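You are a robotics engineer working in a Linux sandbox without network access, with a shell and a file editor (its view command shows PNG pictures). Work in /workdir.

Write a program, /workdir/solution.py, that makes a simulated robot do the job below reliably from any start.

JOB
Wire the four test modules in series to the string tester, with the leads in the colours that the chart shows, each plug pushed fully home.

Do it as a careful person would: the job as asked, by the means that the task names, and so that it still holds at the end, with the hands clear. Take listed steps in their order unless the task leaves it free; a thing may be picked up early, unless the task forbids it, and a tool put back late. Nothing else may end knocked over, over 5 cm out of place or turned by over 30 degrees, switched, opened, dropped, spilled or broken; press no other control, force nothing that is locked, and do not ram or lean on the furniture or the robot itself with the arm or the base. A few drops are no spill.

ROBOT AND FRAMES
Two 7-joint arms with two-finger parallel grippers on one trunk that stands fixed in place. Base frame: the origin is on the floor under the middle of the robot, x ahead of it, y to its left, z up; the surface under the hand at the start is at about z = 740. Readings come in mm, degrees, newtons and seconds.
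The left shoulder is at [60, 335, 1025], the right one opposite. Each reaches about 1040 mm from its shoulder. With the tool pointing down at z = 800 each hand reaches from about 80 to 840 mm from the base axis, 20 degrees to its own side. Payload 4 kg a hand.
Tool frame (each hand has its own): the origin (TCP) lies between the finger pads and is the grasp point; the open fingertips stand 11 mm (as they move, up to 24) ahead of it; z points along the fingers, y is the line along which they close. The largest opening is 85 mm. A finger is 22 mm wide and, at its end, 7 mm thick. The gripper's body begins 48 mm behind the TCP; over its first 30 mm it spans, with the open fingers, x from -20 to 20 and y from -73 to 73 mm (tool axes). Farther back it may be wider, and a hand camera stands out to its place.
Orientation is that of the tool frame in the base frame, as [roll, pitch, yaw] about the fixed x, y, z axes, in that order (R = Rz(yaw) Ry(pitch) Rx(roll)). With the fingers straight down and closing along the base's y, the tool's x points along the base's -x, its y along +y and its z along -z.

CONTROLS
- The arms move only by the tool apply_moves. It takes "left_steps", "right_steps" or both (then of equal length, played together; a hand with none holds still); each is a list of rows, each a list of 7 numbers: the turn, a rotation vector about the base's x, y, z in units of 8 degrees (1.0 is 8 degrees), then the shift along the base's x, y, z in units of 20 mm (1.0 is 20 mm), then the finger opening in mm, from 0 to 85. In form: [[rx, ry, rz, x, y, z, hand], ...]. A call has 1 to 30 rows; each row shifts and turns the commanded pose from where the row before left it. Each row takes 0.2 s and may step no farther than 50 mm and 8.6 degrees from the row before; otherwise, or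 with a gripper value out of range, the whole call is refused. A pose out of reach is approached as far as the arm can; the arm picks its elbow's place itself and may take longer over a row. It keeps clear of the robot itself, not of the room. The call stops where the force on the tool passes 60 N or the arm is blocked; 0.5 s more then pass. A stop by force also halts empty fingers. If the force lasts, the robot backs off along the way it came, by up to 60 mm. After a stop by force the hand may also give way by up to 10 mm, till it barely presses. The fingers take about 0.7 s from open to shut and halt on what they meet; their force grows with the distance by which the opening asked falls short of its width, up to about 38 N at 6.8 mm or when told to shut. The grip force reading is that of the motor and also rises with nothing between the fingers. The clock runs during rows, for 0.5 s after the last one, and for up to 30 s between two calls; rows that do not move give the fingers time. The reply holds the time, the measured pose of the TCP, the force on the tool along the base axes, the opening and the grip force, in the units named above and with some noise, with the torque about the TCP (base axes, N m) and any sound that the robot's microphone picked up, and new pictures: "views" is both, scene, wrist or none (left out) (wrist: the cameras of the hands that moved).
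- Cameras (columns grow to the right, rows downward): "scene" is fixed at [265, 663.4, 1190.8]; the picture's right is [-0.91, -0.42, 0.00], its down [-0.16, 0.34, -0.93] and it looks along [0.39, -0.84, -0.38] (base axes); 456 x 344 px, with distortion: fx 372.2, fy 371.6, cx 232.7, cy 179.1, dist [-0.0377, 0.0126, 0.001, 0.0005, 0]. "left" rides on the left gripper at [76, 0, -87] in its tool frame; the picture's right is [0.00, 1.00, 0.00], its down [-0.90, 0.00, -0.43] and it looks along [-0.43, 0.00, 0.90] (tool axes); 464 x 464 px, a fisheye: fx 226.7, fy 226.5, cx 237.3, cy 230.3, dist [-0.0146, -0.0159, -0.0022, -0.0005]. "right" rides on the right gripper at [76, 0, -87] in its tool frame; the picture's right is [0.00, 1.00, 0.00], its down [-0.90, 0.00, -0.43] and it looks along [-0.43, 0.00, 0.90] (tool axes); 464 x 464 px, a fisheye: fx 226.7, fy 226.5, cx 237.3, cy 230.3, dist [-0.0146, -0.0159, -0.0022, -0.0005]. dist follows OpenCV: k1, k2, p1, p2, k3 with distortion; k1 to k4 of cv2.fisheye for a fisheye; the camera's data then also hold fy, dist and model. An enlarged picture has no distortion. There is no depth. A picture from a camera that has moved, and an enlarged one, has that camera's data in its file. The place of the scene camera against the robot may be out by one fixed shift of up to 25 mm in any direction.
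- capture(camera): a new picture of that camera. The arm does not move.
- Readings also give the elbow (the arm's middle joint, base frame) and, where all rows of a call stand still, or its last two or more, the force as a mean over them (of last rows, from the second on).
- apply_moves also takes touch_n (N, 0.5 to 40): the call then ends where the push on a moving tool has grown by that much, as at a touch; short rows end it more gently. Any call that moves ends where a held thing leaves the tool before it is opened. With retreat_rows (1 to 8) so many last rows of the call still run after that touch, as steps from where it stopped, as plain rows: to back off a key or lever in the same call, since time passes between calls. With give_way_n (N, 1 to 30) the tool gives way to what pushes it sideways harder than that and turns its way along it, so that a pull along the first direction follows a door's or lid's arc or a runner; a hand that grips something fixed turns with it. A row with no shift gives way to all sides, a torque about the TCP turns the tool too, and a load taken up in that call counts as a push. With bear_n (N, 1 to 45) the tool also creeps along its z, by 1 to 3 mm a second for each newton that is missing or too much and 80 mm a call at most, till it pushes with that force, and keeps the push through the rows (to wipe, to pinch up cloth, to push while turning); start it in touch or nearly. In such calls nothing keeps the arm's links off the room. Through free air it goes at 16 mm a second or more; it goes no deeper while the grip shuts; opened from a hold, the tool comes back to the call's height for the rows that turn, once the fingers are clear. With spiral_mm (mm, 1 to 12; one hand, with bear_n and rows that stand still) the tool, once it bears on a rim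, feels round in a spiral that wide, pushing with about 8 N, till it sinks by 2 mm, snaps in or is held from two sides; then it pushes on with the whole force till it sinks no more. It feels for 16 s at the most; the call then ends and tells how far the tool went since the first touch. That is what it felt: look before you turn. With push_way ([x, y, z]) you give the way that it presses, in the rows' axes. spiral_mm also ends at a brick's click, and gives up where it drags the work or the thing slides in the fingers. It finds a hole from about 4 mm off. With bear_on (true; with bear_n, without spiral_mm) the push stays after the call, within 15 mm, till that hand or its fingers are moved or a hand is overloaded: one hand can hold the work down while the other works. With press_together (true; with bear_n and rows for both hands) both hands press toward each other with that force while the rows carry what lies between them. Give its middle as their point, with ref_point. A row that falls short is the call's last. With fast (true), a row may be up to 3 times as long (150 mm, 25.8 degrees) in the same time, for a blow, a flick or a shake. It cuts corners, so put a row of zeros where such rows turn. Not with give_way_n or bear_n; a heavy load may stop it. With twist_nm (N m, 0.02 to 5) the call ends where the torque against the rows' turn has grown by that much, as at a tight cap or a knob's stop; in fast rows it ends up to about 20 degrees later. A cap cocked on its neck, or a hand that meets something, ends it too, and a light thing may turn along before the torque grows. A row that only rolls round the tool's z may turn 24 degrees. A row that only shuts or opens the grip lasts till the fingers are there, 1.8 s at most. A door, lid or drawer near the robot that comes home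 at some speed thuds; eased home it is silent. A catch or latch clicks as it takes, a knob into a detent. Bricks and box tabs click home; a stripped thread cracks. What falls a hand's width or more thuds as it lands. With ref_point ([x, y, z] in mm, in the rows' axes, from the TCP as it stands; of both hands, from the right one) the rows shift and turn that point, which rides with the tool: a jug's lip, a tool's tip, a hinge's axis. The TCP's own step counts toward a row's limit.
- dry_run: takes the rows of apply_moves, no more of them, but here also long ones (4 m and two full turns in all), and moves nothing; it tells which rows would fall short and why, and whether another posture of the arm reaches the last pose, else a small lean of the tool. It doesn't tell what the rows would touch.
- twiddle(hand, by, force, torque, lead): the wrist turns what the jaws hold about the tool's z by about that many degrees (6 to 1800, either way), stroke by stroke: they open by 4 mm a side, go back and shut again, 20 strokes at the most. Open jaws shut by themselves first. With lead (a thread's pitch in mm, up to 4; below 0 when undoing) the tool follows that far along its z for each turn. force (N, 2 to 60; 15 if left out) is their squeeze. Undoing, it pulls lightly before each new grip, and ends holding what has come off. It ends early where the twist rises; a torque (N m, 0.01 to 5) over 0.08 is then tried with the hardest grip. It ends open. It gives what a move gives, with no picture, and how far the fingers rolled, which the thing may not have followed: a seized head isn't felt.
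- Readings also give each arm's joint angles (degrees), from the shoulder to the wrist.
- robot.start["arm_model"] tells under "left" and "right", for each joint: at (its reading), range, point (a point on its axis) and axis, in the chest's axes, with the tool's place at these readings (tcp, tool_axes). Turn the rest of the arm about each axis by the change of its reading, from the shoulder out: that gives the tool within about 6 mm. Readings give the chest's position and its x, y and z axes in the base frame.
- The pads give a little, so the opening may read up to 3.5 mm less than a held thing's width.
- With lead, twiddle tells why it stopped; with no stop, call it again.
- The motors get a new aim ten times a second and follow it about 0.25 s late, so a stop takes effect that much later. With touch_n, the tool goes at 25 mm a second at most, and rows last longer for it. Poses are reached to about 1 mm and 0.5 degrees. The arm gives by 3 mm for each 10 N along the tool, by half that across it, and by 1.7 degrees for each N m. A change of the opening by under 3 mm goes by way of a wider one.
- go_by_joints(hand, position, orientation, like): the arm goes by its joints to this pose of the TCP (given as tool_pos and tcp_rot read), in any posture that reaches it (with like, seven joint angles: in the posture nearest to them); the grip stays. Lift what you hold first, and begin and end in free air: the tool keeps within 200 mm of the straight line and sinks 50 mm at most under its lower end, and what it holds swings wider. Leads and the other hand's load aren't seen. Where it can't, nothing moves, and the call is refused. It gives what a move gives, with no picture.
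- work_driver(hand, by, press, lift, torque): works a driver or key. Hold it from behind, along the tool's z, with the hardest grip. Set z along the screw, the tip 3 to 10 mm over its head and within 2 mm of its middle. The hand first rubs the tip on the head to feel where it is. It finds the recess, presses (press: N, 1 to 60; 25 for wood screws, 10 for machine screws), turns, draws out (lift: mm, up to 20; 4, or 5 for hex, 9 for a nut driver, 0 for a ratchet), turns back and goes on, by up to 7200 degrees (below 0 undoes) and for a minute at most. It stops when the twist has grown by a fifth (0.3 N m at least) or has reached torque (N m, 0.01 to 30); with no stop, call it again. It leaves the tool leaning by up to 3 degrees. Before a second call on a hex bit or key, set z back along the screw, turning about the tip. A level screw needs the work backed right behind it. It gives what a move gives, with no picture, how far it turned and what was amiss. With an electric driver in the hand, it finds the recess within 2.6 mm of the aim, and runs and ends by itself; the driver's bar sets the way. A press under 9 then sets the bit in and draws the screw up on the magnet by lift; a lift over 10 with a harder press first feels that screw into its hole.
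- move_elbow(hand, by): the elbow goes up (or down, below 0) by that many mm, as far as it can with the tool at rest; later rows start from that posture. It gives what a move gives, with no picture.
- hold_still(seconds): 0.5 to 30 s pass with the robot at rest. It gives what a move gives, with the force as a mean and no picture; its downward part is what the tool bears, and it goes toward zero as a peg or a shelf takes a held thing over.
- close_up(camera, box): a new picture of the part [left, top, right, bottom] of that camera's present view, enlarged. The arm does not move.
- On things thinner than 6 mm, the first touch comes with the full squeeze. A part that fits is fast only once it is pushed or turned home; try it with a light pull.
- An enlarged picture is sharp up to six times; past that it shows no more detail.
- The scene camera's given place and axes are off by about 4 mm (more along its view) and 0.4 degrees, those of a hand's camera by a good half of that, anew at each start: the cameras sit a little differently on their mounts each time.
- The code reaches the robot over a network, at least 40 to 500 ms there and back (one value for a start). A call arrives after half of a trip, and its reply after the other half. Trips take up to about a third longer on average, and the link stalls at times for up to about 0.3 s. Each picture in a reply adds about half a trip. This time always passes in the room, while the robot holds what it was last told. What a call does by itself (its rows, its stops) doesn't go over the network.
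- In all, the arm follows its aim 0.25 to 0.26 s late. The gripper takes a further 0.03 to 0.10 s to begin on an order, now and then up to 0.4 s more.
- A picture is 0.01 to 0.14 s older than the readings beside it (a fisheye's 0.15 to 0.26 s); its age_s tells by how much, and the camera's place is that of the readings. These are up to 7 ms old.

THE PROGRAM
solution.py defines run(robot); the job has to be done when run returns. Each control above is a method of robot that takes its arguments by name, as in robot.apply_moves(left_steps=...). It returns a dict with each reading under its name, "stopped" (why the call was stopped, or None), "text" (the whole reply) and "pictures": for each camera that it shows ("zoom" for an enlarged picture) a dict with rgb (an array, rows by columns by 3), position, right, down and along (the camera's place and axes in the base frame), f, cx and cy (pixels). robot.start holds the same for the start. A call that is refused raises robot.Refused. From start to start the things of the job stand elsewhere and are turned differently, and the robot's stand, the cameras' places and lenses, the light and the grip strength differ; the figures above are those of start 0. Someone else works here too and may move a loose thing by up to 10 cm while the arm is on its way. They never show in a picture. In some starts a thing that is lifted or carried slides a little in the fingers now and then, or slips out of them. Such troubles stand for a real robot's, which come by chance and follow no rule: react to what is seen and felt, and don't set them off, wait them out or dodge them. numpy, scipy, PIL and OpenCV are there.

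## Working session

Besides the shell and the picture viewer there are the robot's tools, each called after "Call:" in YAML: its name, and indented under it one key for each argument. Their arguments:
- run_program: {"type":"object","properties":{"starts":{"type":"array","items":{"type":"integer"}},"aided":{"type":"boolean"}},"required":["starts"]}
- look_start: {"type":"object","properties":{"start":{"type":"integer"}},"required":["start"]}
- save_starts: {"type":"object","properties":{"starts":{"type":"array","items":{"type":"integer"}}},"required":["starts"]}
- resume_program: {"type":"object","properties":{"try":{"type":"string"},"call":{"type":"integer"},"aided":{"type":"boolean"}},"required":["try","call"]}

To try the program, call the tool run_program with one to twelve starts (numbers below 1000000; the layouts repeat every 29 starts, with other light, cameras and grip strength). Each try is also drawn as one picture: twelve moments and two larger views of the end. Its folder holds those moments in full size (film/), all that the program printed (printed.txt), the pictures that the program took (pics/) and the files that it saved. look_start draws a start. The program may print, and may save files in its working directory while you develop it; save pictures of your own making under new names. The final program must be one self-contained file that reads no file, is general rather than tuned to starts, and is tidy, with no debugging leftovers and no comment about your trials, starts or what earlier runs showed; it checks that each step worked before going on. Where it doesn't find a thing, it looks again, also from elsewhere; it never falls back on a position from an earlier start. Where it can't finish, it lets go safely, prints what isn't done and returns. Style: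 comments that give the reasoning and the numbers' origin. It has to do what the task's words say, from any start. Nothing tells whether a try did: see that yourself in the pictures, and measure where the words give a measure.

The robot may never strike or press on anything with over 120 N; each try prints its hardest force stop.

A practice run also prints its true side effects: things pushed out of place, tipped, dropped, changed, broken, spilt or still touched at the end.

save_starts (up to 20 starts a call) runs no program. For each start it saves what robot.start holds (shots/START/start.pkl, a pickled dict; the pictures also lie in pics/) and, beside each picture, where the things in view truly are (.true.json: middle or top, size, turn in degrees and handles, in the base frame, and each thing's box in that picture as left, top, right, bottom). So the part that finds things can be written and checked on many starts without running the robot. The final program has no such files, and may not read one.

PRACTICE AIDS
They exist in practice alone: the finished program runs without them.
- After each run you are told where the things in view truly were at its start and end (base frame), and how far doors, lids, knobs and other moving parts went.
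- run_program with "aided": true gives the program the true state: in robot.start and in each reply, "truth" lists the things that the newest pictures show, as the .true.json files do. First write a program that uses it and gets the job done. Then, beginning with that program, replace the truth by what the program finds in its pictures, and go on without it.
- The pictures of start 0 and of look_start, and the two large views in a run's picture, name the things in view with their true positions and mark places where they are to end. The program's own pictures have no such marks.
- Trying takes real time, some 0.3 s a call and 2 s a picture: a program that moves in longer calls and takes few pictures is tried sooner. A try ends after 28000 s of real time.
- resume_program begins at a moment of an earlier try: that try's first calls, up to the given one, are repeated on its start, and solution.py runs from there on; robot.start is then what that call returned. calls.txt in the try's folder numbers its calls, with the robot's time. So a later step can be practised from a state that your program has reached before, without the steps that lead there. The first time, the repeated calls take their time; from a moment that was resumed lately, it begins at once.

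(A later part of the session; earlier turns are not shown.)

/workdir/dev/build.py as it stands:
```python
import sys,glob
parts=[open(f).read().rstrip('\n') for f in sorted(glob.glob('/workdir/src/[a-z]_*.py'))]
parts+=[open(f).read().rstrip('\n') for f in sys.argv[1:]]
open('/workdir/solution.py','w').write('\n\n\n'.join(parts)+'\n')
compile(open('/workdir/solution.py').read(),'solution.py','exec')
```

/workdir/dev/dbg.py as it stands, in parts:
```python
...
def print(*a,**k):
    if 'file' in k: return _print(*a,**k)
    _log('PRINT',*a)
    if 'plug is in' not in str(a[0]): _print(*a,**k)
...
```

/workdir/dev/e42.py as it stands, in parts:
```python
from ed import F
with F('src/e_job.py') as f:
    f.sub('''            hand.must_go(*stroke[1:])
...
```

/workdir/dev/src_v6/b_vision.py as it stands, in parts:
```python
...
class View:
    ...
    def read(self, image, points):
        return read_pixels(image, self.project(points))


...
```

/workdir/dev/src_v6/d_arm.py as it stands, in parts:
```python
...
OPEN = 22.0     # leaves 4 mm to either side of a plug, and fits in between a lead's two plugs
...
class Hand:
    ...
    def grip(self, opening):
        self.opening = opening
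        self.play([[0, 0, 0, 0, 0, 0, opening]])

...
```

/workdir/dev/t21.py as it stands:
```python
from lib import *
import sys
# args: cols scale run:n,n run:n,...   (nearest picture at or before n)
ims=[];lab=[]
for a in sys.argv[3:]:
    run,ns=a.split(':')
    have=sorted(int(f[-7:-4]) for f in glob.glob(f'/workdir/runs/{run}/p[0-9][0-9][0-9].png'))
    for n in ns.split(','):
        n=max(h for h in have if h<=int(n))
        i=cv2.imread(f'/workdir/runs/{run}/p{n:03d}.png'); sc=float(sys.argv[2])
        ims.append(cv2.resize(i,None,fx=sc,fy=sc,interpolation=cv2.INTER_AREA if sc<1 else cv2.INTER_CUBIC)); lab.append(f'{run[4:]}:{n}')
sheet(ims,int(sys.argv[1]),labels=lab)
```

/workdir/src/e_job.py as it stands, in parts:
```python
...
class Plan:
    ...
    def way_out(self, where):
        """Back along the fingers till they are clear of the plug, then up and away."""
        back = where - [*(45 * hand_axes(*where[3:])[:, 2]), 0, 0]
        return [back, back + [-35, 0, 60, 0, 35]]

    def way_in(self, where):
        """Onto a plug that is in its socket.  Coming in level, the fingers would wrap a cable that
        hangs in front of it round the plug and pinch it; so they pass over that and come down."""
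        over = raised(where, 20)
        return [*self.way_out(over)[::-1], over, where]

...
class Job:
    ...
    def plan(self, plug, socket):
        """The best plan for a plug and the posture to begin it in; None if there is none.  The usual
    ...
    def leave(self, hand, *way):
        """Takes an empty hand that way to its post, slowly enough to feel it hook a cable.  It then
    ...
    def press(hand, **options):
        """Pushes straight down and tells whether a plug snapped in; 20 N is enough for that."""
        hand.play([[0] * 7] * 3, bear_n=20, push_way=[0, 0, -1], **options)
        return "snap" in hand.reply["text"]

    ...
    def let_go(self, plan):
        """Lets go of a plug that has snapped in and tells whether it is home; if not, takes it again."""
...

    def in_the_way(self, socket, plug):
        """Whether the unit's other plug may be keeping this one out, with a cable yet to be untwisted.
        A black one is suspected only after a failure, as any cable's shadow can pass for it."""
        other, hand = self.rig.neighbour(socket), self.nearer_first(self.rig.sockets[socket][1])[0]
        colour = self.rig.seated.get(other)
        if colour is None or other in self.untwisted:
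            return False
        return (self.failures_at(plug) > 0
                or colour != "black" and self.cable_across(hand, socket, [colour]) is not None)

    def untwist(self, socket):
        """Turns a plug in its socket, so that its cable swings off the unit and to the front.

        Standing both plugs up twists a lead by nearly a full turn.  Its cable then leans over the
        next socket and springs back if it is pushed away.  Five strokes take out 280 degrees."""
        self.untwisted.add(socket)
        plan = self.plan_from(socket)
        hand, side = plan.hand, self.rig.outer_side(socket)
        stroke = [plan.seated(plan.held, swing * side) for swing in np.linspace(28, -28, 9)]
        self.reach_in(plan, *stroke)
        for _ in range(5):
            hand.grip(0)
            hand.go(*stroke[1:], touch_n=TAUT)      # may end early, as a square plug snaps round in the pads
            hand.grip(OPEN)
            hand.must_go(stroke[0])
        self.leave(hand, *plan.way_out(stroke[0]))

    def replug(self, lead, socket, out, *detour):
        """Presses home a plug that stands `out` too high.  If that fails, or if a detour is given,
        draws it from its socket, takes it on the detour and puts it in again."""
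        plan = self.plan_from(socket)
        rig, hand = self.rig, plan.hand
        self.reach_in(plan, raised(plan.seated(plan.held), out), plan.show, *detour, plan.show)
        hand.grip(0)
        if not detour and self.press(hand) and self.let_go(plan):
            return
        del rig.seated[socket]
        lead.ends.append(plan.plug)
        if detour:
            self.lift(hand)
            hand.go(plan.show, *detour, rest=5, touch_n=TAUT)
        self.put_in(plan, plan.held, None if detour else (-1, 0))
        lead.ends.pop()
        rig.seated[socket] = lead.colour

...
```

```bash
cd /workdir; grep -v " mv " runs/041_start209/dbg.txt | cut -c1-160 | head -30; grep -A12 -m1 "proud tester -" runs/041_start209/dbg.txt | cut -c1-140;  grep -B14 -m1 "REPLUG" runs/041_start209/dbg.txt | cut -c1-140
```

```text
[  5   720s     5r]   proud module 4 - -1.598363078461034 [[748.0, -425.0, 790.0]]
[  8   725s     8r]   proud module 4 + -0.6706839382615044 [[748.0, -375.0, 789.0]]
[ 11   728s    10r]   proud module 3 + -0.7799699471647727 [[748.0, -285.0, 790.0]]
[ 14   731s    12r]   proud module 3 - -1.4944430420068784 [[748.0, -235.0, 790.0]]
[ 17   734s    14r]   proud tester + -1.2206854715539066 [[748.0, -130.0, 790.0]]
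[ 20   740s    17r]   proud tester - 2.904834337171337 [[748.0, -80.0, 793.0]]
[ 23   744s    20r]   proud tester - 2.382086038207376 [[748.0, -80.0, 793.0]]
[ 25   746s    21r]   proud tester - 3.2816476312596023 [[748.0, -80.0, 793.0]]
[ 29   766s    38r]    >> apply_moves heard: snap
[ 29   766s    38r]    bear from [732.6 -80.2 805.7]
[ 32   770s    47r]   proud tester - -1.2358722122970676 [[748.0, -80.0, 790.0]]
[ 33   776s    64r]    >> apply_moves stopped in row 7 (left hand): the force on the tool changed by as much as was asked; the commanded pose now lies on the ro
[ 34   780s    73r]    >> apply_moves stopped in row 5 (left hand): the force on the tool changed by as much as was asked; the commanded pose now lies on the ro
[ 35   782s    79r]    >> apply_moves stopped in row 2 (left hand): the force on the tool changed by as much as was asked; the commanded pose now lies on the ro
[ 36   785s    85r]    >> apply_moves stopped in row 2 (left hand): the force on the tool changed by as much as was asked; the commanded pose now lies on the ro
[ 36   785s    85r]   REPLUG tester -
[ 38   788s    92r]   proud module 2 + -0.3000253289123975 [[748.0, 25.0, 790.0]]
[ 40   789s    94r]   proud module 2 - -1.456216563859698 [[748.0, 75.0, 790.0]]
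[ 42   791s    95r]   proud module 1 - -0.24883178152265373 [[748.0, 165.0, 790.0]]
[ 44   792s    97r]   proud module 1 + -0.7691143563594096 [[748.0, 215.0, 790.0]]
[ 44   792s    97r] INSPECT False
[ 46   796s    99r]   proud module 4 - -1.4555195238812075 [[748.0, -425.0, 790.0]]
[ 48   798s   101r]   proud module 4 + -0.9455582684540786 [[748.0, -375.0, 789.0]]
[ 50   799s   102r]   proud module 3 + -0.5357628853410006 [[748.0, -285.0, 790.0]]
[ 52   801s   104r]   proud module 3 - 0.05695594260373582 [[748.0, -235.0, 790.0]]
[ 55   806s   107r]   proud tester + -0.644750487596184 [[748.0, -130.0, 790.0]]
[ 58   812s   111r]   proud tester - -1.5423236765419688 [[748.0, -80.0, 790.0]]
[ 60   814s   113r]   proud module 2 + -0.3120181535067559 [[748.0, 25.0, 790.0]]
[ 62   816s   114r]   proud module 2 - -1.1782673820688387 [[748.0, 75.0, 790.0]]
[ 64   818s   116r]   proud module 1 - -0.9427125262542404 [[748.0, 165.0, 790.0]]
[ 20   740s    17r]   proud tester - 2.904834337171337 [[748.0, -80.0, 793.0]]
[ 21   742s    18r]      mv 4 [509.8, -526.5, 954.2] F [0.7, -0.1, 0.1] w 21.9
[ 22   744s    19r]      mv 5 [620.5, -127.4, 891.3] F [0.4, 0.3, -0.8] w 22.2
[ 23   744s    20r]   proud tester - 2.382086038207376 [[748.0, -80.0, 793.0]]
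[ 24   746s    21r]      mv 7 [620.0, -33.1, 892.1] F [-0.3, 0.4, 0.0] w 22.2
[ 25   746s    21r]   proud tester - 3.2816476312596023 [[748.0, -80.0, 793.0]]
[ 26   749s    23r]      mv 9 [539.3, 103.8, 971.3] F [-0.3, 0.3, 0.2] w 22.2
[ 27   764s    33r]      mv 14 [732.8, -80.3, 806.3] F [0.0, -0.4, 3.3] w 22.2
[ 28   765s    35r]      mv 1 [732.6, -80.2, 805.7] F [0.3, 1.0, 1.9] w 15.4
[ 29   766s    38r]    >> apply_moves heard: snap
[ 29   766s    38r]    bear from [732.6 -80.2 805.7]
[ 29   766s    38r]      mv 3 [732.2, -80.1, 801.8] F [-6.4, 3.7, 13.9] w 15.4
[ 30   769s    43r]      mv 1 [732.0, -80.1, 801.9] F [-0.1, 0.4, 1.0] w 21.7
[ 29   766s    38r]    >> apply_moves heard: snap
[ 29   766s    38r]    bear from [732.6 -80.2 805.7]
[ 29   766s    38r]      mv 3 [732.2, -80.1, 801.8] F [-6.4, 3.7, 13.9] w 15.4
[ 30   769s    43r]      mv 1 [732.0, -80.1, 801.9] F [-0.1, 0.4, 1.0] w 21.7
[ 31   770s    47r]      mv 3 [691.8, -80.7, 807.1] F [0.4, -0.1, 2.1] w 21.7
[ 32   770s    47r]   proud tester - -1.2358722122970676 [[748.0, -80.0, 790.0]]
[ 33   776s    64r]    >> apply_moves stopped in row 7 (left hand): the force on the tool changed by as much as was asked; the commanded pos
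[ 33   776s    64r]      mv 13 [632.9, -40.4, 888.2] F [7.3, -3.4, -2.9] w 21.6
[ 34   780s    73r]    >> apply_moves stopped in row 5 (left hand): the force on the tool changed by as much as was asked; the commanded pos
[ 34   780s    73r]      mv 12 [639.9, -65.3, 850.3] F [6.8, 4.3, -1.1] w 22.5
[ 35   782s    79r]    >> apply_moves stopped in row 2 (left hand): the force on the tool changed by as much as was asked; the commanded pos
[ 35   782s    79r]      mv 9 [633.6, -40.8, 851.3] F [8.3, -2.8, 0.7] w 22.5
[ 36   785s    85r]    >> apply_moves stopped in row 2 (left hand): the force on the tool changed by as much as was asked; the commanded pos
[ 36   785s    85r]      mv 12 [642.4, -69.3, 849.9] F [4.6, 3.5, 0.1] w 22.5
[ 36   785s    85r]   REPLUG tester -
```

```bash
cd /workdir; sed -n '/^\[ 30/,/^\[ 40/p' runs/041_start209/dbg.txt | grep " mv" | cut -c1-120; ls runs/041_start209/film; cd dev; python3 t21.py 4 0.9 041_start209:32,38,55,58,71
```

```text
[ 30   769s    43r]      mv 1 [732.0, -80.1, 801.9] F [-0.1, 0.4, 1.0] w 21.7
[ 31   770s    47r]      mv 3 [691.8, -80.7, 807.1] F [0.4, -0.1, 2.1] w 21.7
[ 33   776s    64r]      mv 13 [632.9, -40.4, 888.2] F [7.3, -3.4, -2.9] w 21.6
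[ 34   780s    73r]      mv 12 [639.9, -65.3, 850.3] F [6.8, 4.3, -1.1] w 22.5
[ 35   782s    79r]      mv 9 [633.6, -40.8, 851.3] F [8.3, -2.8, 0.7] w 22.5
[ 36   785s    85r]      mv 12 [642.4, -69.3, 849.9] F [4.6, 3.5, 0.1] w 22.5
[ 37   788s    91r]      mv 9 [606.7, 21.0, 891.3] F [0.0, -0.5, 0.2] w 22.0
[ 39   789s    93r]      mv 4 [606.5, 71.6, 891.3] F [-0.2, 0.1, -0.1] w 22.0
00_716s.png
01_716s.png
02_764s.png
03_764s.png
04_764s.png
05_805s.png
06_805s.png
07_837s.png
08_837s.png
09_837s.png
10_837s.png
11_837s.png
```

View /workdir/view/a.png

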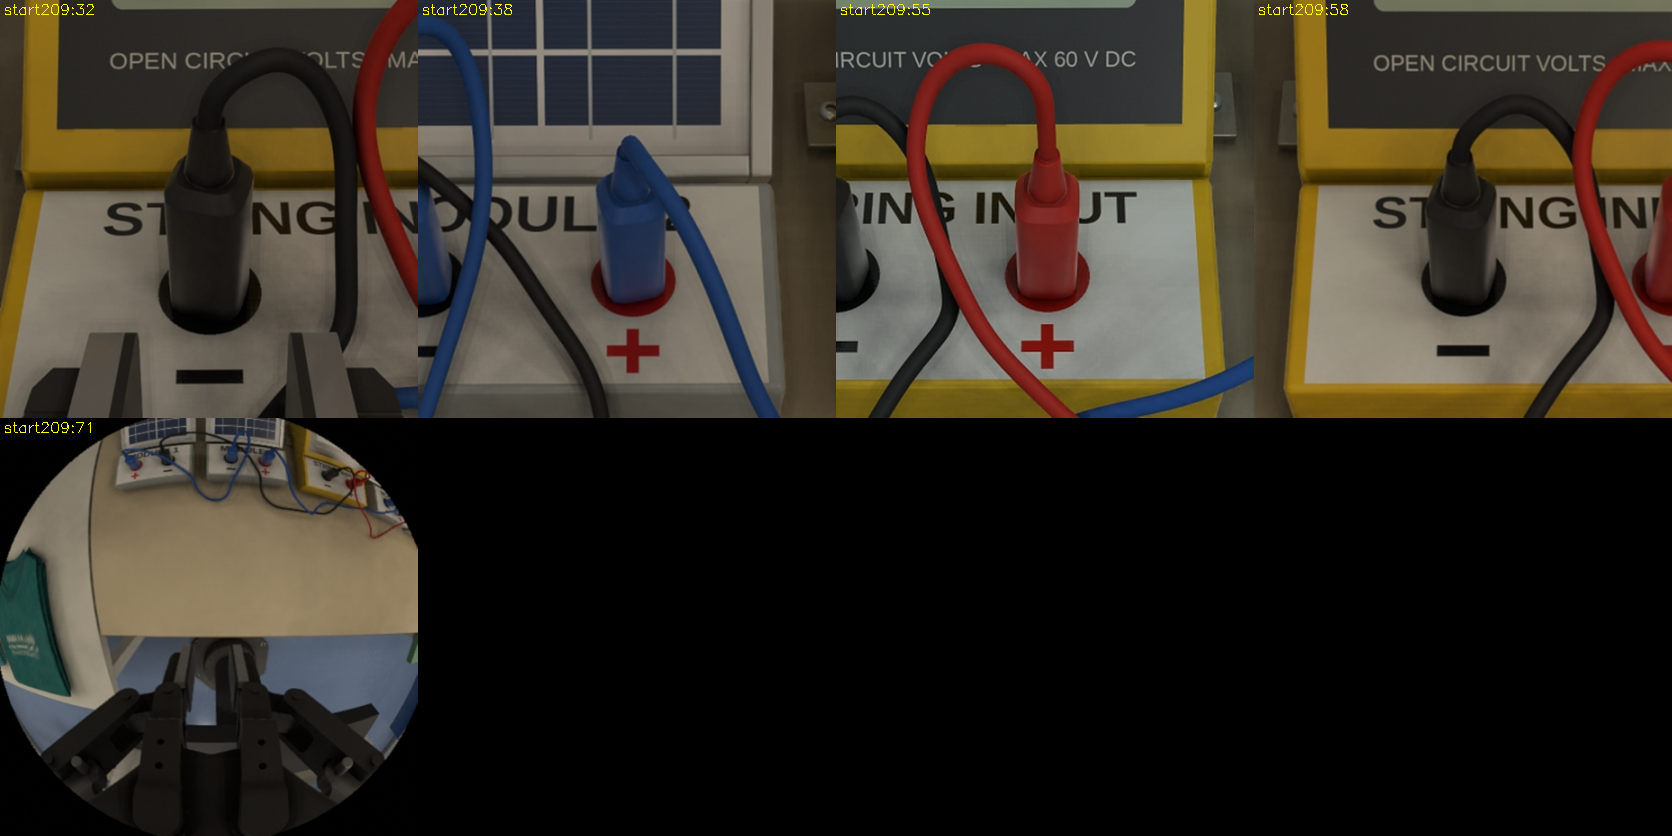

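```bash
cd /workdir; python3 - <<'E'
import glob,re
n=0
for f in sorted(glob.glob('runs/0[23][0-9]_*/dbg.txt')):
    L=[l for l in open(f) if ' mv ' not in l]
    for i,l in enumerate(L):
        if ' proud ' in l and i>0 and ('push True' in L[i-1]):
            n+=1
            k=0
            while i+1+k<len(L) and '>>' in L[i+1+k]: k+=1
            st=[x for x in L[i+1:i+1+k] if 'stopped' in x or 'pop' in x]
            if st: print(f[5:-8],l[:45],len(st),[x[22:70] for x in st if 'pop' in x or 'limit' in x])
print(n)
E
grep -H "pop" runs/02[5-9]_*/dbg.txt runs/03[0-9]_*/dbg.txt | cut -c1-110
```

```text
023_start46 [319   664s   656r]   proud module 2 - 2.8226 1 [' >> apply_moves heard: pop\n']
449
runs/028_start61/dbg.txt:[143   330s   310r]    >> apply_moves heard: pop
runs/028_start66/dbg.txt:[280   551s   646r]    >> apply_moves heard: pop
runs/028_start68/dbg.txt:[236   448s   598r]    >> apply_moves heard: pop
runs/028_start70/dbg.txt:[332   764s   740r]    >> apply_moves heard: pop
runs/034_start74/dbg.txt:[273   578s   609r]    >> apply_moves heard: pop
runs/034_start74/dbg.txt:[419   900s   960r]    >> apply_moves heard: pop
runs/037_start122/dbg.txt:[272   609s   729r]    >> apply_moves heard: pop | stopped in row 3 (left hand): the
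```

```bash
cd /workdir; python3 - <<'E'
p='src/e_job.py'; s=open(p).read()
def sub(a,b):
    global s
    assert s.count(a)==1,(s.count(a),a)
    s=s.replace(a,b)
sub('''    def in_the_way(self''','''    def back_out(self, plan):
        """Leaves a plug the way the hand came in, so that a cable under the fingers is not hooked."""
        plan.hand.grip(OPEN)
        self.leave(plan.hand, *plan.way_in(plan.hand.stance)[-2::-1])

    def in_the_way(self''')
sub('''        self.leave(hand, *plan.way_out(stroke[0]))
''','''        self.back_out(plan)
''')
sub('''        if not detour and self.press(hand) and self.let_go(plan):
            return
''','''        if not detour and self.press(hand):
            self.back_out(plan)
            return
''')
open(p,'w').write(s)
E
python3 dev/res.py 037_start209 400 >/dev/null
```

```text
(no output)
```

Call:
resume_program:
  try: "035_start209"
  call: 355
  aided: true

```text
start 209: the program ran to its end; ended at 836 s after 68 calls; force stops 0; side effects: none; picture: runs/042_start209/film.png
truly, at the start (base frame, mm): black tester lead middle [545.0, -5.0, 743.0]; black banana plug middle [543.0, 139.0, 747.0], turned 32.0 degrees; black banana plug middle [585.0, 133.0, 747.0], turned 130.0 degrees; red tester lead middle [552.0, -314.0, 743.0]; red banana plug middle [513.0, -448.0, 747.0], turned 113.0 degrees; red banana plug middle [554.0, -461.0, 747.0], turned 111.0 degrees; blue link lead middle [678.0, 81.0, 743.0]; blue banana plug middle [635.0, 194.0, 747.0], turned 162.0 degrees; blue banana plug middle [676.0, 204.0, 747.0], turned 60.0 degrees; blue link lead middle [670.0, -177.0, 765.0]; blue banana plug middle [641.0, -89.0, 747.0], turned -164.0 degrees; blue banana plug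 middle [679.0, -72.0, 747.0], turned -170.0 degrees; blue link lead middle [619.0, -216.0, 744.0]; blue banana plug middle [590.0, -334.0, 747.0], turned 155.0 degrees; blue banana plug middle [632.0, -338.0, 747.0], turned 146.0 degrees
truly, at the end (base frame, mm): black tester lead middle [728.0, 20.0, 794.0]; black banana plug middle [748.0, 165.0, 790.0], turned 0.0 degrees; black banana plug middle [748.0, -80.0, 790.0], turned -15.0 degrees; red tester lead middle [732.0, -227.0, 803.0]; red banana plug middle [748.0, -375.0, 789.0], turned -179.0 degrees; red banana plug middle [748.0, -130.0, 790.0], turned 179.0 degrees; blue link lead middle [727.0, 117.0, 798.0]; blue banana plug middle [748.0, 75.0, 790.0], turned 0.0 degrees; blue banana plug middle [748.0, 215.0, 790.0], turned -180.0 degrees; blue link lead middle [732.0, -117.0, 810.0]; blue banana plug middle [748.0, 25.0, 790.0], turned 16.0 degrees; blue banana plug middle [748.0, -235.0, 790.0], turned -1.0 degrees; blue link lead middle [750.0, -310.0, 821.0]; blue banana plug middle [748.0, -425.0, 790.0], turned 90.0 degrees; blue banana plug middle [748.0, -285.0, 790.0], turned 155.0 degrees; corner cap middle [567.0, -650.0, 747.0], turned 4.0 degrees
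replug
real 95
```

```bash
cd /workdir; grep -B12 -m1 "REPLUG" runs/042_start209/dbg.txt | cut -c1-140; grep INSPECT runs/042_start209/dbg.txt
```

```text
[ 22   744s    22r]      mv 5 [620.2, -126.4, 891.5] F [0.1, -0.1, -0.5] w 22.2
[ 23   744s    22r]   proud tester - 2.679404828311249 [[748.0, -80.0, 793.0]]
[ 24   746s    24r]      mv 7 [619.9, -33.3, 892.3] F [0.2, -0.1, -0.3] w 22.2
[ 25   746s    25r]   proud tester - 2.2625938322594266 [[748.0, -80.0, 793.0]]
[ 26   749s    26r]      mv 9 [538.5, 104.2, 971.3] F [-0.3, 0.3, 0.2] w 22.2
[ 27   764s    37r]      mv 14 [733.2, -80.7, 806.2] F [-0.1, -0.3, 3.3] w 22.2
[ 28   765s    40r]      mv 1 [733.0, -80.2, 805.6] F [0.1, 1.5, 1.8] w 15.4
[ 29   766s    43r]    >> apply_moves heard: snap
[ 29   766s    43r]    bear from [733.  -80.2 805.6]
[ 29   766s    43r]      mv 3 [732.3, -80.3, 801.8] F [-6.3, 4.1, 13.7] w 15.4
[ 30   769s    49r]      mv 1 [731.9, -80.5, 802.0] F [0.2, 0.6, 1.8] w 22.3
[ 31   784s    61r]      mv 16 [539.4, 105.1, 960.7] F [0.1, -0.4, -0.7] w 22.3
[ 31   784s    61r]   REPLUG tester -
[ 39   792s    67r] INSPECT False
[ 61   818s    86r] INSPECT True
```

```bash
cd /workdir; python3 dev/build.py dev/dbg.py
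```

```text
(no output)
```

Call:
run_program:
  starts: [212,213,214,215,216,217,218,219,220,221,222,223]
  aided: true

```text
start 212: the program ran to its end; ended at 727 s after 336 calls; force stops 0; side effects: none; picture: runs/043_start212/film.png
truly, at the start (base frame, mm): black tester lead middle [473.0, 140.0, 743.0]; black banana plug middle [539.0, 268.0, 747.0], turned -22.0 degrees; black banana plug middle [572.0, 245.0, 747.0], turned -25.0 degrees; red tester lead middle [503.0, -20.0, 743.0]; red banana plug middle [554.0, -155.0, 747.0], turned -176.0 degrees; red banana plug middle [591.0, -135.0, 747.0], turned -177.0 degrees; blue link lead middle [528.0, 247.0, 744.0]; blue banana plug middle [566.0, 362.0, 747.0], turned 134.0 degrees; blue banana plug middle [603.0, 344.0, 747.0], turned 135.0 degrees; blue link lead middle [652.0, -39.0, 743.0]; blue banana plug middle [592.0, 64.0, 747.0], turned 55.0 degrees; blue banana plug middle [633.0, 58.0, 747.0], turned 25.0 degrees; blue link lead middle [658.0, -180.0, 743.0]; blue banana plug middle [636.0, -294.0, 747.0], turned 170.0 degrees; blue banana plug middle [672.0, -272.0, 747.0], turned -170.0 degrees
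truly, at the end (base frame, mm): black tester lead middle [706.0, 174.0, 790.0]; black banana plug middle [748.0, 315.0, 789.0], turned 0.0 degrees; black banana plug middle [748.0, 70.0, 790.0], turned 1.0 degrees; red tester lead middle [728.0, -71.0, 795.0]; red banana plug middle [748.0, -225.0, 790.0], turned -178.0 degrees; red banana plug middle [748.0, 20.0, 790.0], turned -180.0 degrees; blue link lead middle [739.0, 265.0, 803.0]; blue banana plug middle [748.0, 225.0, 790.0], turned 0.0 degrees; blue banana plug middle [747.0, 365.0, 790.0], turned -89.0 degrees; blue link lead middle [735.0, 44.0, 811.0]; blue banana plug middle [748.0, -85.0, 790.0], turned 0.0 degrees; blue banana plug middle [748.0, 175.0, 790.0], turned 179.0 degrees; blue link lead middle [739.0, -199.0, 812.0]; blue banana plug middle [748.0, -275.0, 790.0], turned 180.0 degrees; blue banana plug middle [748.0, -135.0, 790.0], turned -179.0 degrees; corner cap middle [567.0, -500.0, 747.0], turned 4.0 degrees
aside
real 1395

start 213: the program ran to its end; ended at 735 s after 312 calls; force stops 0; side effects: none; picture: runs/043_start213/film.png
truly, at the start (base frame, mm): black tester lead middle [492.0, 124.0, 744.0]; black banana plug middle [501.0, 271.0, 747.0], turned -3.0 degrees; black banana plug middle [543.0, 255.0, 747.0], turned 1.0 degrees; red tester lead middle [552.0, 24.0, 746.0]; red banana plug middle [553.0, -119.0, 747.0], turned -61.0 degrees; red banana plug middle [606.0, -107.0, 747.0], turned 20.0 degrees; blue link lead middle [634.0, 303.0, 743.0]; blue banana plug middle [580.0, 413.0, 747.0], turned 159.0 degrees; blue banana plug middle [620.0, 425.0, 747.0], turned 91.0 degrees; blue link lead middle [620.0, -32.0, 748.0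]; blue banana plug middle [634.0, 90.0, 747.0], turned 142.0 degrees; blue banana plug middle [674.0, 77.0, 747.0], turned 143.0 degrees; blue link lead middle [656.0, -133.0, 743.0]; blue banana plug middle [587.0, -230.0, 747.0], turned 114.0 degrees; blue banana plug middle [621.0, -252.0, 747.0], turned 27.0 degrees; corner cap middle [567.0, -450.0, 747.0], turned 4.0 degrees
truly, at the end (base frame, mm): black tester lead middle [728.0, 181.0, 826.0]; black banana plug middle [748.0, 365.0, 790.0], turned 25.0 degrees; black banana plug middle [748.0, 120.0, 792.0], turned -20.0 degrees; red tester lead middle [725.0, -5.0, 816.0]; red banana plug middle [748.0, -175.0, 790.0], turned -1.0 degrees; red banana plug middle [748.0, 70.0, 790.0], turned 0.0 degrees; blue link lead middle [734.0, 313.0, 801.0]; blue banana plug middle [748.0, 415.0, 790.0], turned 89.0 degrees; blue banana plug middle [748.0, 275.0, 789.0], turned 1.0 degrees; blue link lead middle [747.0, 82.0, 805.0]; blue banana plug middle [748.0, 225.0, 790.0], turned 66.0 degrees; blue banana plug middle [748.0, -35.0, 790.0], turned 0.0 degrees; blue link lead middle [724.0, -140.0, 796.0]; blue banana plug middle [748.0, -225.0, 790.0], turned 87.0 degrees; blue banana plug middle [748.0, -85.0, 790.0], turned -179.0 degrees; corner cap middle [567.0, -450.0, 747.0], turned 4.0 degrees
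untwist
real 1091

start 214: the program ran to its end; ended at 619 s after 319 calls; force stops 0; side effects: none; picture: runs/043_start214/film.png
truly, at the start (base frame, mm): black tester lead middle [554.0, 89.0, 743.0]; black banana plug middle [522.0, 231.0, 747.0], turned 21.0 degrees; black banana plug middle [562.0, 232.0, 747.0], turned 16.0 degrees; red tester lead middle [545.0, -138.0, 743.0]; red banana plug middle [553.0, -282.0, 747.0], turned 146.0 degrees; red banana plug middle [594.0, -274.0, 747.0], turned 100.0 degrees; blue link lead middle [602.0, 144.0, 744.0]; blue banana plug middle [624.0, 266.0, 747.0], turned 153.0 degrees; blue banana plug middle [661.0, 249.0, 747.0], turned 143.0 degrees; blue link lead middle [666.0, -101.0, 743.0]; blue banana plug middle [625.0, 14.0, 747.0], turned 153.0 degrees; blue banana plug middle [666.0, 21.0, 747.0], turned 85.0 degrees; blue link lead middle [610.0, -251.0, 744.0]; blue banana plug middle [563.0, -362.0, 747.0], turned 117.0 degrees; blue banana plug middle [604.0, -372.0, 747.0], turned 116.0 degrees
truly, at the end (base frame, mm): black tester lead middle [729.0, 136.0, 806.0]; black banana plug middle [748.0, 265.0, 790.0], turned 2.0 degrees; black banana plug middle [748.0, 20.0, 790.0], turned 3.0 degrees; red tester lead middle [739.0, -118.0, 801.0]; red banana plug middle [748.0, -30.0, 790.0], turned 179.0 degrees; red banana plug middle [748.0, -275.0, 790.0], turned 0.0 degrees; blue link lead middle [736.0, 201.0, 808.0]; blue banana plug middle [748.0, 315.0, 790.0], turned 0.0 degrees; blue banana plug middle [748.0, 175.0, 790.0], turned 1.0 degrees; blue link lead middle [741.0, -20.0, 812.0]; blue banana plug middle [748.0, 125.0, 790.0], turned 22.0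 degrees; blue banana plug middle [748.0, -135.0, 790.0], turned -3.0 degrees; blue link lead middle [750.0, -219.0, 821.0]; blue banana plug middle [748.0, -325.0, 789.0], turned -179.0 degrees; blue banana plug middle [748.0, -185.0, 790.0], turned 180.0 degrees; corner cap middle [567.0, -550.0, 747.0], turned 4.0 degrees
real 1108

start 215: the program ran to its end; ended at 665 s after 323 calls; force stops 0; side effects: none; picture: runs/043_start215/film.png
truly, at the start (base frame, mm): black tester lead middle [558.0, 146.0, 743.0]; black banana plug middle [488.0, 272.0, 747.0], turned 61.0 degrees; black banana plug middle [528.0, 287.0, 747.0], turned 71.0 degrees; red tester lead middle [522.0, -140.0, 743.0]; red banana plug middle [449.0, -268.0, 747.0], turned -117.0 degrees; red banana plug middle [501.0, -280.0, 747.0], turned 73.0 degrees; blue link lead middle [583.0, 95.0, 743.0]; blue banana plug middle [545.0, 209.0, 747.0], turned 43.0 degrees; blue banana plug middle [587.0, 214.0, 747.0], turned 32.0 degrees; blue link lead middle [595.0, -116.0, 743.0]; blue banana plug middle [588.0, 6.0, 747.0], turned 128.0 degrees; blue banana plug middle [629.0, 1.0, 747.0], turned 125.0 degrees; blue link lead middle [502.0, -242.0, 744.0]; blue banana plug middle [489.0, -362.0, 747.0], turned 171.0 degrees; blue banana plug middle [531.0, -361.0, 747.0], turned 173.0 degrees
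truly, at the end (base frame, mm): black tester lead middle [693.0, 64.0, 810.0]; black banana plug middle [698.0, 215.0, 790.0], turned 87.0 degrees; black banana plug middle [698.0, -30.0, 790.0], turned 1.0 degrees; red tester lead middle [691.0, -199.0, 814.0]; red banana plug middle [698.0, -325.0, 790.0], turned -24.0 degrees; red banana plug middle [698.0, -80.0, 790.0], turned -179.0 degrees; blue link lead middle [700.0, 154.0, 818.0]; blue banana plug middle [698.0, 265.0, 790.0], turned 89.0 degrees; blue banana plug middle [698.0, 125.0, 790.0], turned -2.0 degrees; blue link lead middle [699.0, -72.0, 811.0]; blue banana plug middle [698.0, 75.0, 790.0], turned 1.0 degrees; blue banana plug middle [698.0, -185.0, 790.0], turned 0.0 degrees; blue link lead middle [685.0, -270.0, 809.0]; blue banana plug middle [698.0, -375.0, 790.0], turned 90.0 degrees; blue banana plug middle [698.0, -235.0, 790.0], turned -179.0 degrees; corner cap middle [517.0, -600.0, 747.0], turned 4.0 degrees
aside
Trying again: there is no room for the fingers
aside
real 1048

start 216: the program ran to its end; ended at 618 s after 301 calls; force stops 0; side effects: none; picture: runs/043_start216/film.png
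truly, at the start (base frame, mm): black tester lead middle [536.0, 215.0, 745.0]; black banana plug middle [471.0, 349.0, 747.0], turned -170.0 degrees; black banana plug middle [525.0, 355.0, 747.0], turned -111.0 degrees; red tester lead middle [469.0, -54.0, 743.0]; red banana plug middle [501.0, -195.0, 747.0], turned 161.0 degrees; red banana plug middle [540.0, -180.0, 747.0], turned 61.0 degrees; blue link lead middle [557.0, 262.0, 744.0]; blue banana plug middle [574.0, 383.0, 747.0], turned 156.0 degrees; blue banana plug middle [615.0, 369.0, 747.0], turned 145.0 degrees; blue link lead middle [573.0, -67.0, 743.0]; blue banana plug middle [544.0, 51.0, 747.0], turned 147.0 degrees; blue banana plug middle [586.0, 54.0, 747.0], turned 82.0 degrees; blue link lead middle [650.0, -163.0, 761.0]; blue banana plug middle [588.0, -258.0, 747.0], turned 137.0 degrees; blue banana plug middle [624.0, -280.0, 747.0], turned 125.0 degrees
truly, at the end (base frame, mm): black tester lead middle [690.0, 187.0, 811.0]; black banana plug middle [698.0, 315.0, 790.0], turned -2.0 degrees; black banana plug middle [698.0, 70.0, 790.0], turned 0.0 degrees; red tester lead middle [676.0, -76.0, 803.0]; red banana plug middle [698.0, -225.0, 790.0], turned -180.0 degrees; red banana plug middle [698.0, 20.0, 790.0], turned 179.0 degrees; blue link lead middle [681.0, 262.0, 804.0]; blue banana plug middle [698.0, 365.0, 790.0], turned -155.0 degrees; blue banana plug middle [698.0, 225.0, 790.0], turned 180.0 degrees; blue link lead middle [691.0, 28.0, 815.0]; blue banana plug middle [698.0, 175.0, 790.0], turned 89.0 degrees; blue banana plug middle [698.0, -85.0, 790.0], turned 0.0 degrees; blue link lead middle [688.0, -183.0, 812.0]; blue banana plug middle [698.0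, -275.0, 790.0], turned 115.0 degrees; blue banana plug middle [698.0, -135.0, 790.0], turned -160.0 degrees; corner cap middle [517.0, -500.0, 747.0], turned 4.0 degrees
aside
real 980

start 217: the program ran to its end; ended at 533 s after 279 calls; force stops 0; side effects: none; picture: runs/043_start217/film.png
truly, at the start (base frame, mm): black tester lead middle [485.0, 39.0, 743.0]; black banana plug middle [499.0, 183.0, 747.0], turned 30.0 degrees; black banana plug middle [540.0, 172.0, 747.0], turned -103.0 degrees; red tester lead middle [431.0, -101.0, 742.0]; red banana plug middle [467.0, -241.0, 747.0], turned -165.0 degrees; red banana plug middle [510.0, -222.0, 747.0], turned -169.0 degrees; blue link lead middle [540.0, 189.0, 743.0]; blue banana plug middle [537.0, 312.0, 747.0], turned 117.0 degrees; blue banana plug middle [578.0, 305.0, 747.0], turned 125.0 degrees; blue link lead middle [606.0, -119.0, 743.0]; blue banana plug middle [586.0, 2.0, 747.0], turned 143.0 degrees; blue banana plug middle [628.0, 1.0, 747.0], turned 75.0 degrees; blue link lead middle [448.0, -227.0, 744.0]; blue banana plug middle [508.0, -332.0, 747.0], turned -156.0 degrees; blue banana plug middle [540.0, -308.0, 747.0], turned -150.0 degrees
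truly, at the end (base frame, mm): black tester lead middle [679.0, 111.0, 795.0]; black banana plug middle [698.0, 265.0, 790.0], turned 0.0 degrees; black banana plug middle [698.0, 20.0, 790.0], turned 0.0 degrees; red tester lead middle [678.0, -138.0, 799.0]; red banana plug middle [698.0, -275.0, 790.0], turned -179.0 degrees; red banana plug middle [698.0, -30.0, 790.0], turned -180.0 degrees; blue link lead middle [684.0, 212.0, 803.0]; blue banana plug middle [698.0, 315.0, 790.0], turned 64.0 degrees; blue banana plug middle [698.0, 175.0, 790.0], turned -2.0 degrees; blue link lead middle [690.0, -18.0, 814.0]; blue banana plug middle [698.0, 125.0, 790.0], turned 66.0 degrees; blue banana plug middle [698.0, -134.0, 790.0], turned 1.0 degrees; blue link lead middle [678.0, -219.0, 806.0]; blue banana plug middle [698.0, -325.0, 790.0], turned 180.0 degrees; blue banana plug middle [698.0, -185.0, 790.0], turned -179.0 degrees; corner cap middle [517.0, -550.0, 747.0], turned 4.0 degrees
real 858

start 218: the program ran to its end; ended at 567 s after 273 calls; force stops 0; side effects: none; picture: runs/043_start218/film.png
truly, at the start (base frame, mm): black tester lead middle [559.0, 58.0, 743.0]; black banana plug middle [541.0, 201.0, 747.0], turned 39.0 degrees; black banana plug middle [583.0, 200.0, 747.0], turned 137.0 degrees; red tester lead middle [496.0, -146.0, 744.0]; red banana plug middle [527.0, -287.0, 747.0], turned -68.0 degrees; red banana plug middle [567.0, -273.0, 747.0], turned -69.0 degrees; blue link lead middle [624.0, 137.0, 743.0]; blue banana plug middle [617.0, 259.0, 747.0], turned 137.0 degrees; blue banana plug middle [658.0, 254.0, 747.0], turned 69.0 degrees; blue link lead middle [535.0, -191.0, 743.0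]; blue banana plug middle [594.0, -84.0, 747.0], turned 105.0 degrees; blue banana plug middle [627.0, -110.0, 747.0], turned 93.0 degrees; blue link lead middle [579.0, -322.0, 743.0]; blue banana plug middle [498.0, -416.0, 747.0], turned 62.0 degrees; blue banana plug middle [538.0, -432.0, 747.0], turned 118.0 degrees
truly, at the end (base frame, mm): black tester lead middle [731.0, 18.0, 802.0]; black banana plug middle [748.0, 165.0, 790.0], turned 0.0 degrees; black banana plug middle [748.0, -80.0, 790.0], turned 1.0 degrees; red tester lead middle [736.0, -203.0, 813.0]; red banana plug middle [748.0, -374.0, 790.0], turned 178.0 degrees; red banana plug middle [748.0, -130.0, 789.0], turned 179.0 degrees; blue link lead middle [733.0, 113.0, 800.0]; blue banana plug middle [748.0, 215.0, 790.0], turned 89.0 degrees; blue banana plug middle [748.0, 75.0, 790.0], turned 1.0 degrees; blue link lead middle [740.0, -121.0, 815.0]; blue banana plug middle [748.0, 25.0, 790.0], turned 2.0 degrees; blue banana plug middle [748.0, -235.0, 790.0], turned 1.0 degrees; blue link lead middle [738.0, -324.0, 801.0]; blue banana plug middle [748.0, -425.0, 789.0], turned 90.0 degrees; blue banana plug middle [748.0, -285.0, 790.0], turned -179.0 degrees; corner cap middle [567.0, -650.0, 747.0], turned 4.0 degrees
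real 847

start 219: the program ran to its end; ended at 799 s after 352 calls; force stops 0; side effects: none; picture: runs/043_start219/film.png
truly, at the start (base frame, mm): black tester lead middle [584.0, 205.0, 743.0]; black banana plug middle [546.0, 344.0, 747.0], turned 47.0 degrees; black banana plug middle [588.0, 349.0, 747.0], turned 144.0 degrees; red tester lead middle [564.0, -209.0, 744.0]; red banana plug middle [529.0, -347.0, 747.0], turned 155.0 degrees; red banana plug middle [570.0, -352.0, 747.0], turned 153.0 degrees; blue link lead middle [674.0, 213.0, 743.0]; blue banana plug middle [632.0, 327.0, 747.0], turned 154.0 degrees; blue banana plug middle [673.0, 337.0, 747.0], turned 149.0 degrees; blue link lead middle [603.0, -66.0, 744.0]; blue banana plug middle [624.0, 59.0, 747.0], turned -7.0 degrees; blue banana plug middle [661.0, 36.0, 747.0], turned -5.0 degrees; blue link lead middle [621.0, -125.0, 743.0]; blue banana plug middle [584.0, -241.0, 747.0], turned 137.0 degrees; blue banana plug middle [625.0, -247.0, 747.0], turned 131.0 degrees
truly, at the end (base frame, mm): black tester lead middle [733.0, 110.0, 805.0]; black banana plug middle [748.0, 265.0, 789.0], turned 1.0 degrees; black banana plug middle [748.0, 20.0, 790.0], turned 1.0 degrees; red tester lead middle [738.0, -171.0, 805.0]; red banana plug middle [748.0, -30.0, 790.0], turned -156.0 degrees; red banana plug middle [748.0, -275.0, 790.0], turned -179.0 degrees; blue link lead middle [724.0, 228.0, 797.0]; blue banana plug middle [748.0, 315.0, 790.0], turned 88.0 degrees; blue banana plug middle [748.0, 175.0, 790.0], turned 0.0 degrees; blue link lead middle [743.0, -21.0, 818.0]; blue banana plug middle [748.0, 125.0, 790.0], turned 92.0 degrees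; blue banana plug middle [748.0, -135.0, 790.0], turned -1.0 degrees; blue link lead middle [731.0, -225.0, 799.0]; blue banana plug middle [748.0, -325.0, 790.0], turned 92.0 degrees; blue banana plug middle [748.0, -185.0, 790.0], turned 93.0 degrees; corner cap middle [567.0, -550.0, 747.0], turned 4.0 degrees
untwist
untwist
real 1350

start 220: the program ran to its end; ended at 682 s after 319 calls; force stops 0; side effects: none; picture: runs/043_start220/film.png
truly, at the start (base frame, mm): black tester lead middle [538.0, 142.0, 743.0]; black banana plug middle [534.0, 286.0, 747.0], turned 33.0 degrees; black banana plug middle [576.0, 281.0, 747.0], turned 131.0 degrees; red tester lead middle [621.0, 7.0, 743.0]; red banana plug middle [535.0, -111.0, 747.0], turned 116.0 degrees; red banana plug middle [572.0, -128.0, 747.0], turned -1.0 degrees; blue link lead middle [610.0, 295.0, 743.0]; blue banana plug middle [598.0, 416.0, 747.0], turned 139.0 degrees; blue banana plug middle [640.0, 413.0, 747.0], turned 72.0 degrees; blue link lead middle [650.0, 19.0, 745.0]; blue banana plug middle [611.0, 134.0, 747.0], turned -110.0 degrees; blue banana plug middle [649.0, 141.0, 747.0], turned 164.0 degrees; blue link lead middle [615.0, -188.0, 743.0]; blue banana plug middle [628.0, -312.0, 747.0], turned 106.0 degrees; blue banana plug middle [666.0, -293.0, 747.0], turned 169.0 degrees
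truly, at the end (base frame, mm): black tester lead middle [730.0, 167.0, 801.0]; black banana plug middle [748.0, 315.0, 789.0], turned 0.0 degrees; black banana plug middle [748.0, 70.0, 789.0], turned -19.0 degrees; red tester lead middle [739.0, -61.0, 808.0]; red banana plug middle [748.0, 20.0, 789.0], turned 179.0 degrees; red banana plug middle [748.0, -225.0, 790.0], turned -90.0 degrees; blue link lead middle [737.0, 261.0, 800.0]; blue banana plug middle [748.0, 365.0, 790.0], turned 87.0 degrees; blue banana plug middle [748.0, 225.0, 789.0], turned 0.0 degrees; blue link lead middle [748.0, 27.0, 813.0]; blue banana plug middle [748.0, 175.0, 790.0], turned 24.0 degrees; blue banana plug middle [748.0, -85.0, 790.0], turned 0.0 degrees; blue link lead middle [730.0, -171.0, 802.0]; blue banana plug middle [748.0, -275.0, 789.0], turned 179.0 degrees; blue banana plug middle [748.0, -135.0, 789.0], turned -179.0 degrees; corner cap middle [567.0, -500.0, 747.0], turned 4.0 degrees
Trying again: the plug does not sit well in the fingers
real 1117

start 221: the program ran to its end; ended at 702 s after 320 calls; force stops 0; side effects: none; picture: runs/043_start221/film.png
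truly, at the start (base frame, mm): black tester lead middle [444.0, 140.0, 743.0]; black banana plug middle [485.0, 278.0, 747.0], turned 4.0 degrees; black banana plug middle [523.0, 260.0, 747.0], turned 8.0 degrees; red tester lead middle [425.0, -210.0, 742.0]; red banana plug middle [456.0, -351.0, 747.0], turned -169.0 degrees; red banana plug middle [496.0, -336.0, 747.0], turned -170.0 degrees; blue link lead middle [598.0, 94.0, 743.0]; blue banana plug middle [594.0, 192.0, 747.0], turned 179.0 degrees; blue banana plug middle [633.0, 207.0, 747.0], turned -178.0 degrees; blue link lead middle [631.0, -103.0, 743.0]; blue banana plug middle [579.0, 5.0, 747.0], turned 35.0 degrees; blue banana plug middle [618.0, 21.0, 747.0], turned 153.0 degrees; blue link lead middle [612.0, -296.0, 743.0]; blue banana plug middle [591.0, -416.0, 747.0], turned 142.0 degrees; blue banana plug middle [633.0, -416.0, 747.0], turned 138.0 degrees; corner cap middle [517.0, -600.0, 747.0], turned 4.0 degrees
truly, at the end (base frame, mm): black tester lead middle [681.0, 70.0, 801.0]; black banana plug middle [698.0, 215.0, 790.0], turned 1.0 degrees; black banana plug middle [698.0, -30.0, 790.0], turned 1.0 degrees; red tester lead middle [678.0, -170.0, 800.0]; red banana plug middle [698.0, -325.0, 790.0], turned 180.0 degrees; red banana plug middle [698.0, -80.0, 790.0], turned -179.0 degrees; blue link lead middle [686.0, 183.0, 800.0]; blue banana plug middle [698.0, 125.0, 790.0], turned 1.0 degrees; blue banana plug middle [698.0, 265.0, 790.0], turned -1.0 degrees; blue link lead middle [692.0, -79.0, 821.0]; blue banana plug middle [698.0, -185.0, 790.0], turned -1.0 degrees; blue banana plug middle [698.0, 75.0, 790.0], turned -93.0 degrees; blue link lead middle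 [685.0, -270.0, 801.0]; blue banana plug middle [698.0, -375.0, 790.0], turned 118.0 degrees; blue banana plug middle [698.0, -234.0, 790.0], turned -178.0 degrees; corner cap middle [517.0, -600.0, 747.0], turned 4.0 degrees
aside
aside
replug
fish
real 1143

start 222: the program ran to its end; ended at 568 s after 273 calls; force stops 0; side effects: none; picture: runs/043_start222/film.png
truly, at the start (base frame, mm): black tester lead middle [438.0, 109.0, 742.0]; black banana plug middle [479.0, 247.0, 747.0], turned -4.0 degrees; black banana plug middle [517.0, 229.0, 747.0], turned -1.0 degrees; red tester lead middle [402.0, -120.0, 734.0]; red banana plug middle [463.0, -250.0, 747.0], turned -147.0 degrees; red banana plug middle [498.0, -227.0, 747.0], turned -147.0 degrees; blue link lead middle [555.0, 160.0, 743.0]; blue banana plug middle [580.0, 280.0, 747.0], turned 120.0 degrees; blue banana plug middle [619.0, 264.0, 747.0], turned 112.0 degrees; blue link lead middle [605.0, -206.0, 743.0]; blue banana plug middle [569.0, -89.0, 747.0], turned 155.0 degrees; blue banana plug middle [611.0, -84.0, 747.0], turned 126.0 degrees; blue link lead middle [578.0, -280.0, 745.0]; blue banana plug middle [507.0, -379.0, 747.0], turned 12.0 degrees; blue banana plug middle [545.0, -397.0, 747.0], turned -7.0 degrees; corner cap middle [517.0, -600.0, 747.0], turned 4.0 degrees
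truly, at the end (base frame, mm): black tester lead middle [680.0, 70.0, 801.0]; black banana plug middle [698.0, 215.0, 790.0], turned 1.0 degrees; black banana plug middle [698.0, -30.0, 790.0], turned -1.0 degrees; red tester lead middle [682.0, -175.0, 804.0]; red banana plug middle [698.0, -325.0, 790.0], turned -179.0 degrees; red banana plug middle [698.0, -80.0, 790.0], turned 178.0 degrees; blue link lead middle [687.0, 160.0, 799.0]; blue banana plug middle [698.0, 265.0, 790.0], turned 88.0 degrees; blue banana plug middle [698.0, 125.0, 790.0], turned 0.0 degrees; blue link lead middle [697.0, -69.0, 815.0]; blue banana plug middle [698.0, 75.0, 790.0], turned 25.0 degrees; blue banana plug middle [698.0, -185.0, 790.0], turned 1.0 degrees; blue link lead middle [687.0, -269.0, 801.0]; blue banana plug middle [698.0, -375.0, 790.0], turned 92.0 degrees; blue banana plug middle [698.0, -235.0, 790.0], turned -179.0 degrees; corner cap middle [517.0, -600.0, 747.0], turned 4.0 degrees
real 816

start 223: the program ran to its end; ended at 633 s after 298 calls; force stops 0; side effects: none; picture: runs/043_start223/film.png
truly, at the start (base frame, mm): black tester lead middle [568.0, 190.0, 743.0]; black banana plug middle [516.0, 325.0, 747.0], turned 53.0 degrees; black banana plug middle [557.0, 334.0, 747.0], turned 150.0 degrees; red tester lead middle [631.0, -138.0, 743.0]; red banana plug middle [559.0, -264.0, 747.0], turned 81.0 degrees; red banana plug middle [598.0, -279.0, 747.0], turned 57.0 degrees; blue link lead middle [659.0, 154.0, 743.0]; blue banana plug middle [616.0, 269.0, 747.0], turned 154.0 degrees; blue banana plug middle [658.0, 276.0, 747.0], turned 86.0 degrees; blue link lead middle [667.0, -112.0, 745.0]; blue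 banana plug middle [594.0, -18.0, 747.0], turned 68.0 degrees; blue banana plug middle [629.0, 5.0, 747.0], turned 180.0 degrees; blue link lead middle [612.0, -248.0, 747.0]; blue banana plug middle [594.0, -366.0, 747.0], turned 144.0 degrees; blue banana plug middle [636.0, -367.0, 747.0], turned 128.0 degrees
truly, at the end (base frame, mm): black tester lead middle [725.0, 120.0, 801.0]; black banana plug middle [748.0, 265.0, 790.0], turned 1.0 degrees; black banana plug middle [748.0, 20.0, 790.0], turned -2.0 degrees; red tester lead middle [737.0, -145.0, 821.0]; red banana plug middle [748.0, -275.0, 790.0], turned -179.0 degrees; red banana plug middle [748.0, -30.0, 789.0], turned 179.0 degrees; blue link lead middle [733.0, 216.0, 802.0]; blue banana plug middle [748.0, 315.0, 790.0], turned 64.0 degrees; blue banana plug middle [748.0, 175.0, 790.0], turned 83.0 degrees; blue link lead middle [741.0, -25.0, 813.0]; blue banana plug middle [748.0, 125.0, 790.0], turned 22.0 degrees; blue banana plug middle [748.0, -135.0, 790.0], turned 1.0 degrees; blue link lead middle [728.0, -211.0, 804.0]; blue banana plug middle [748.0, -325.0, 790.0], turned 179.0 degrees; blue banana plug middle [748.0, -185.0, 790.0], turned 178.0 degrees; corner cap middle [567.0, -550.0, 747.0], turned 4.0 degrees
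untwist
real 1046
```

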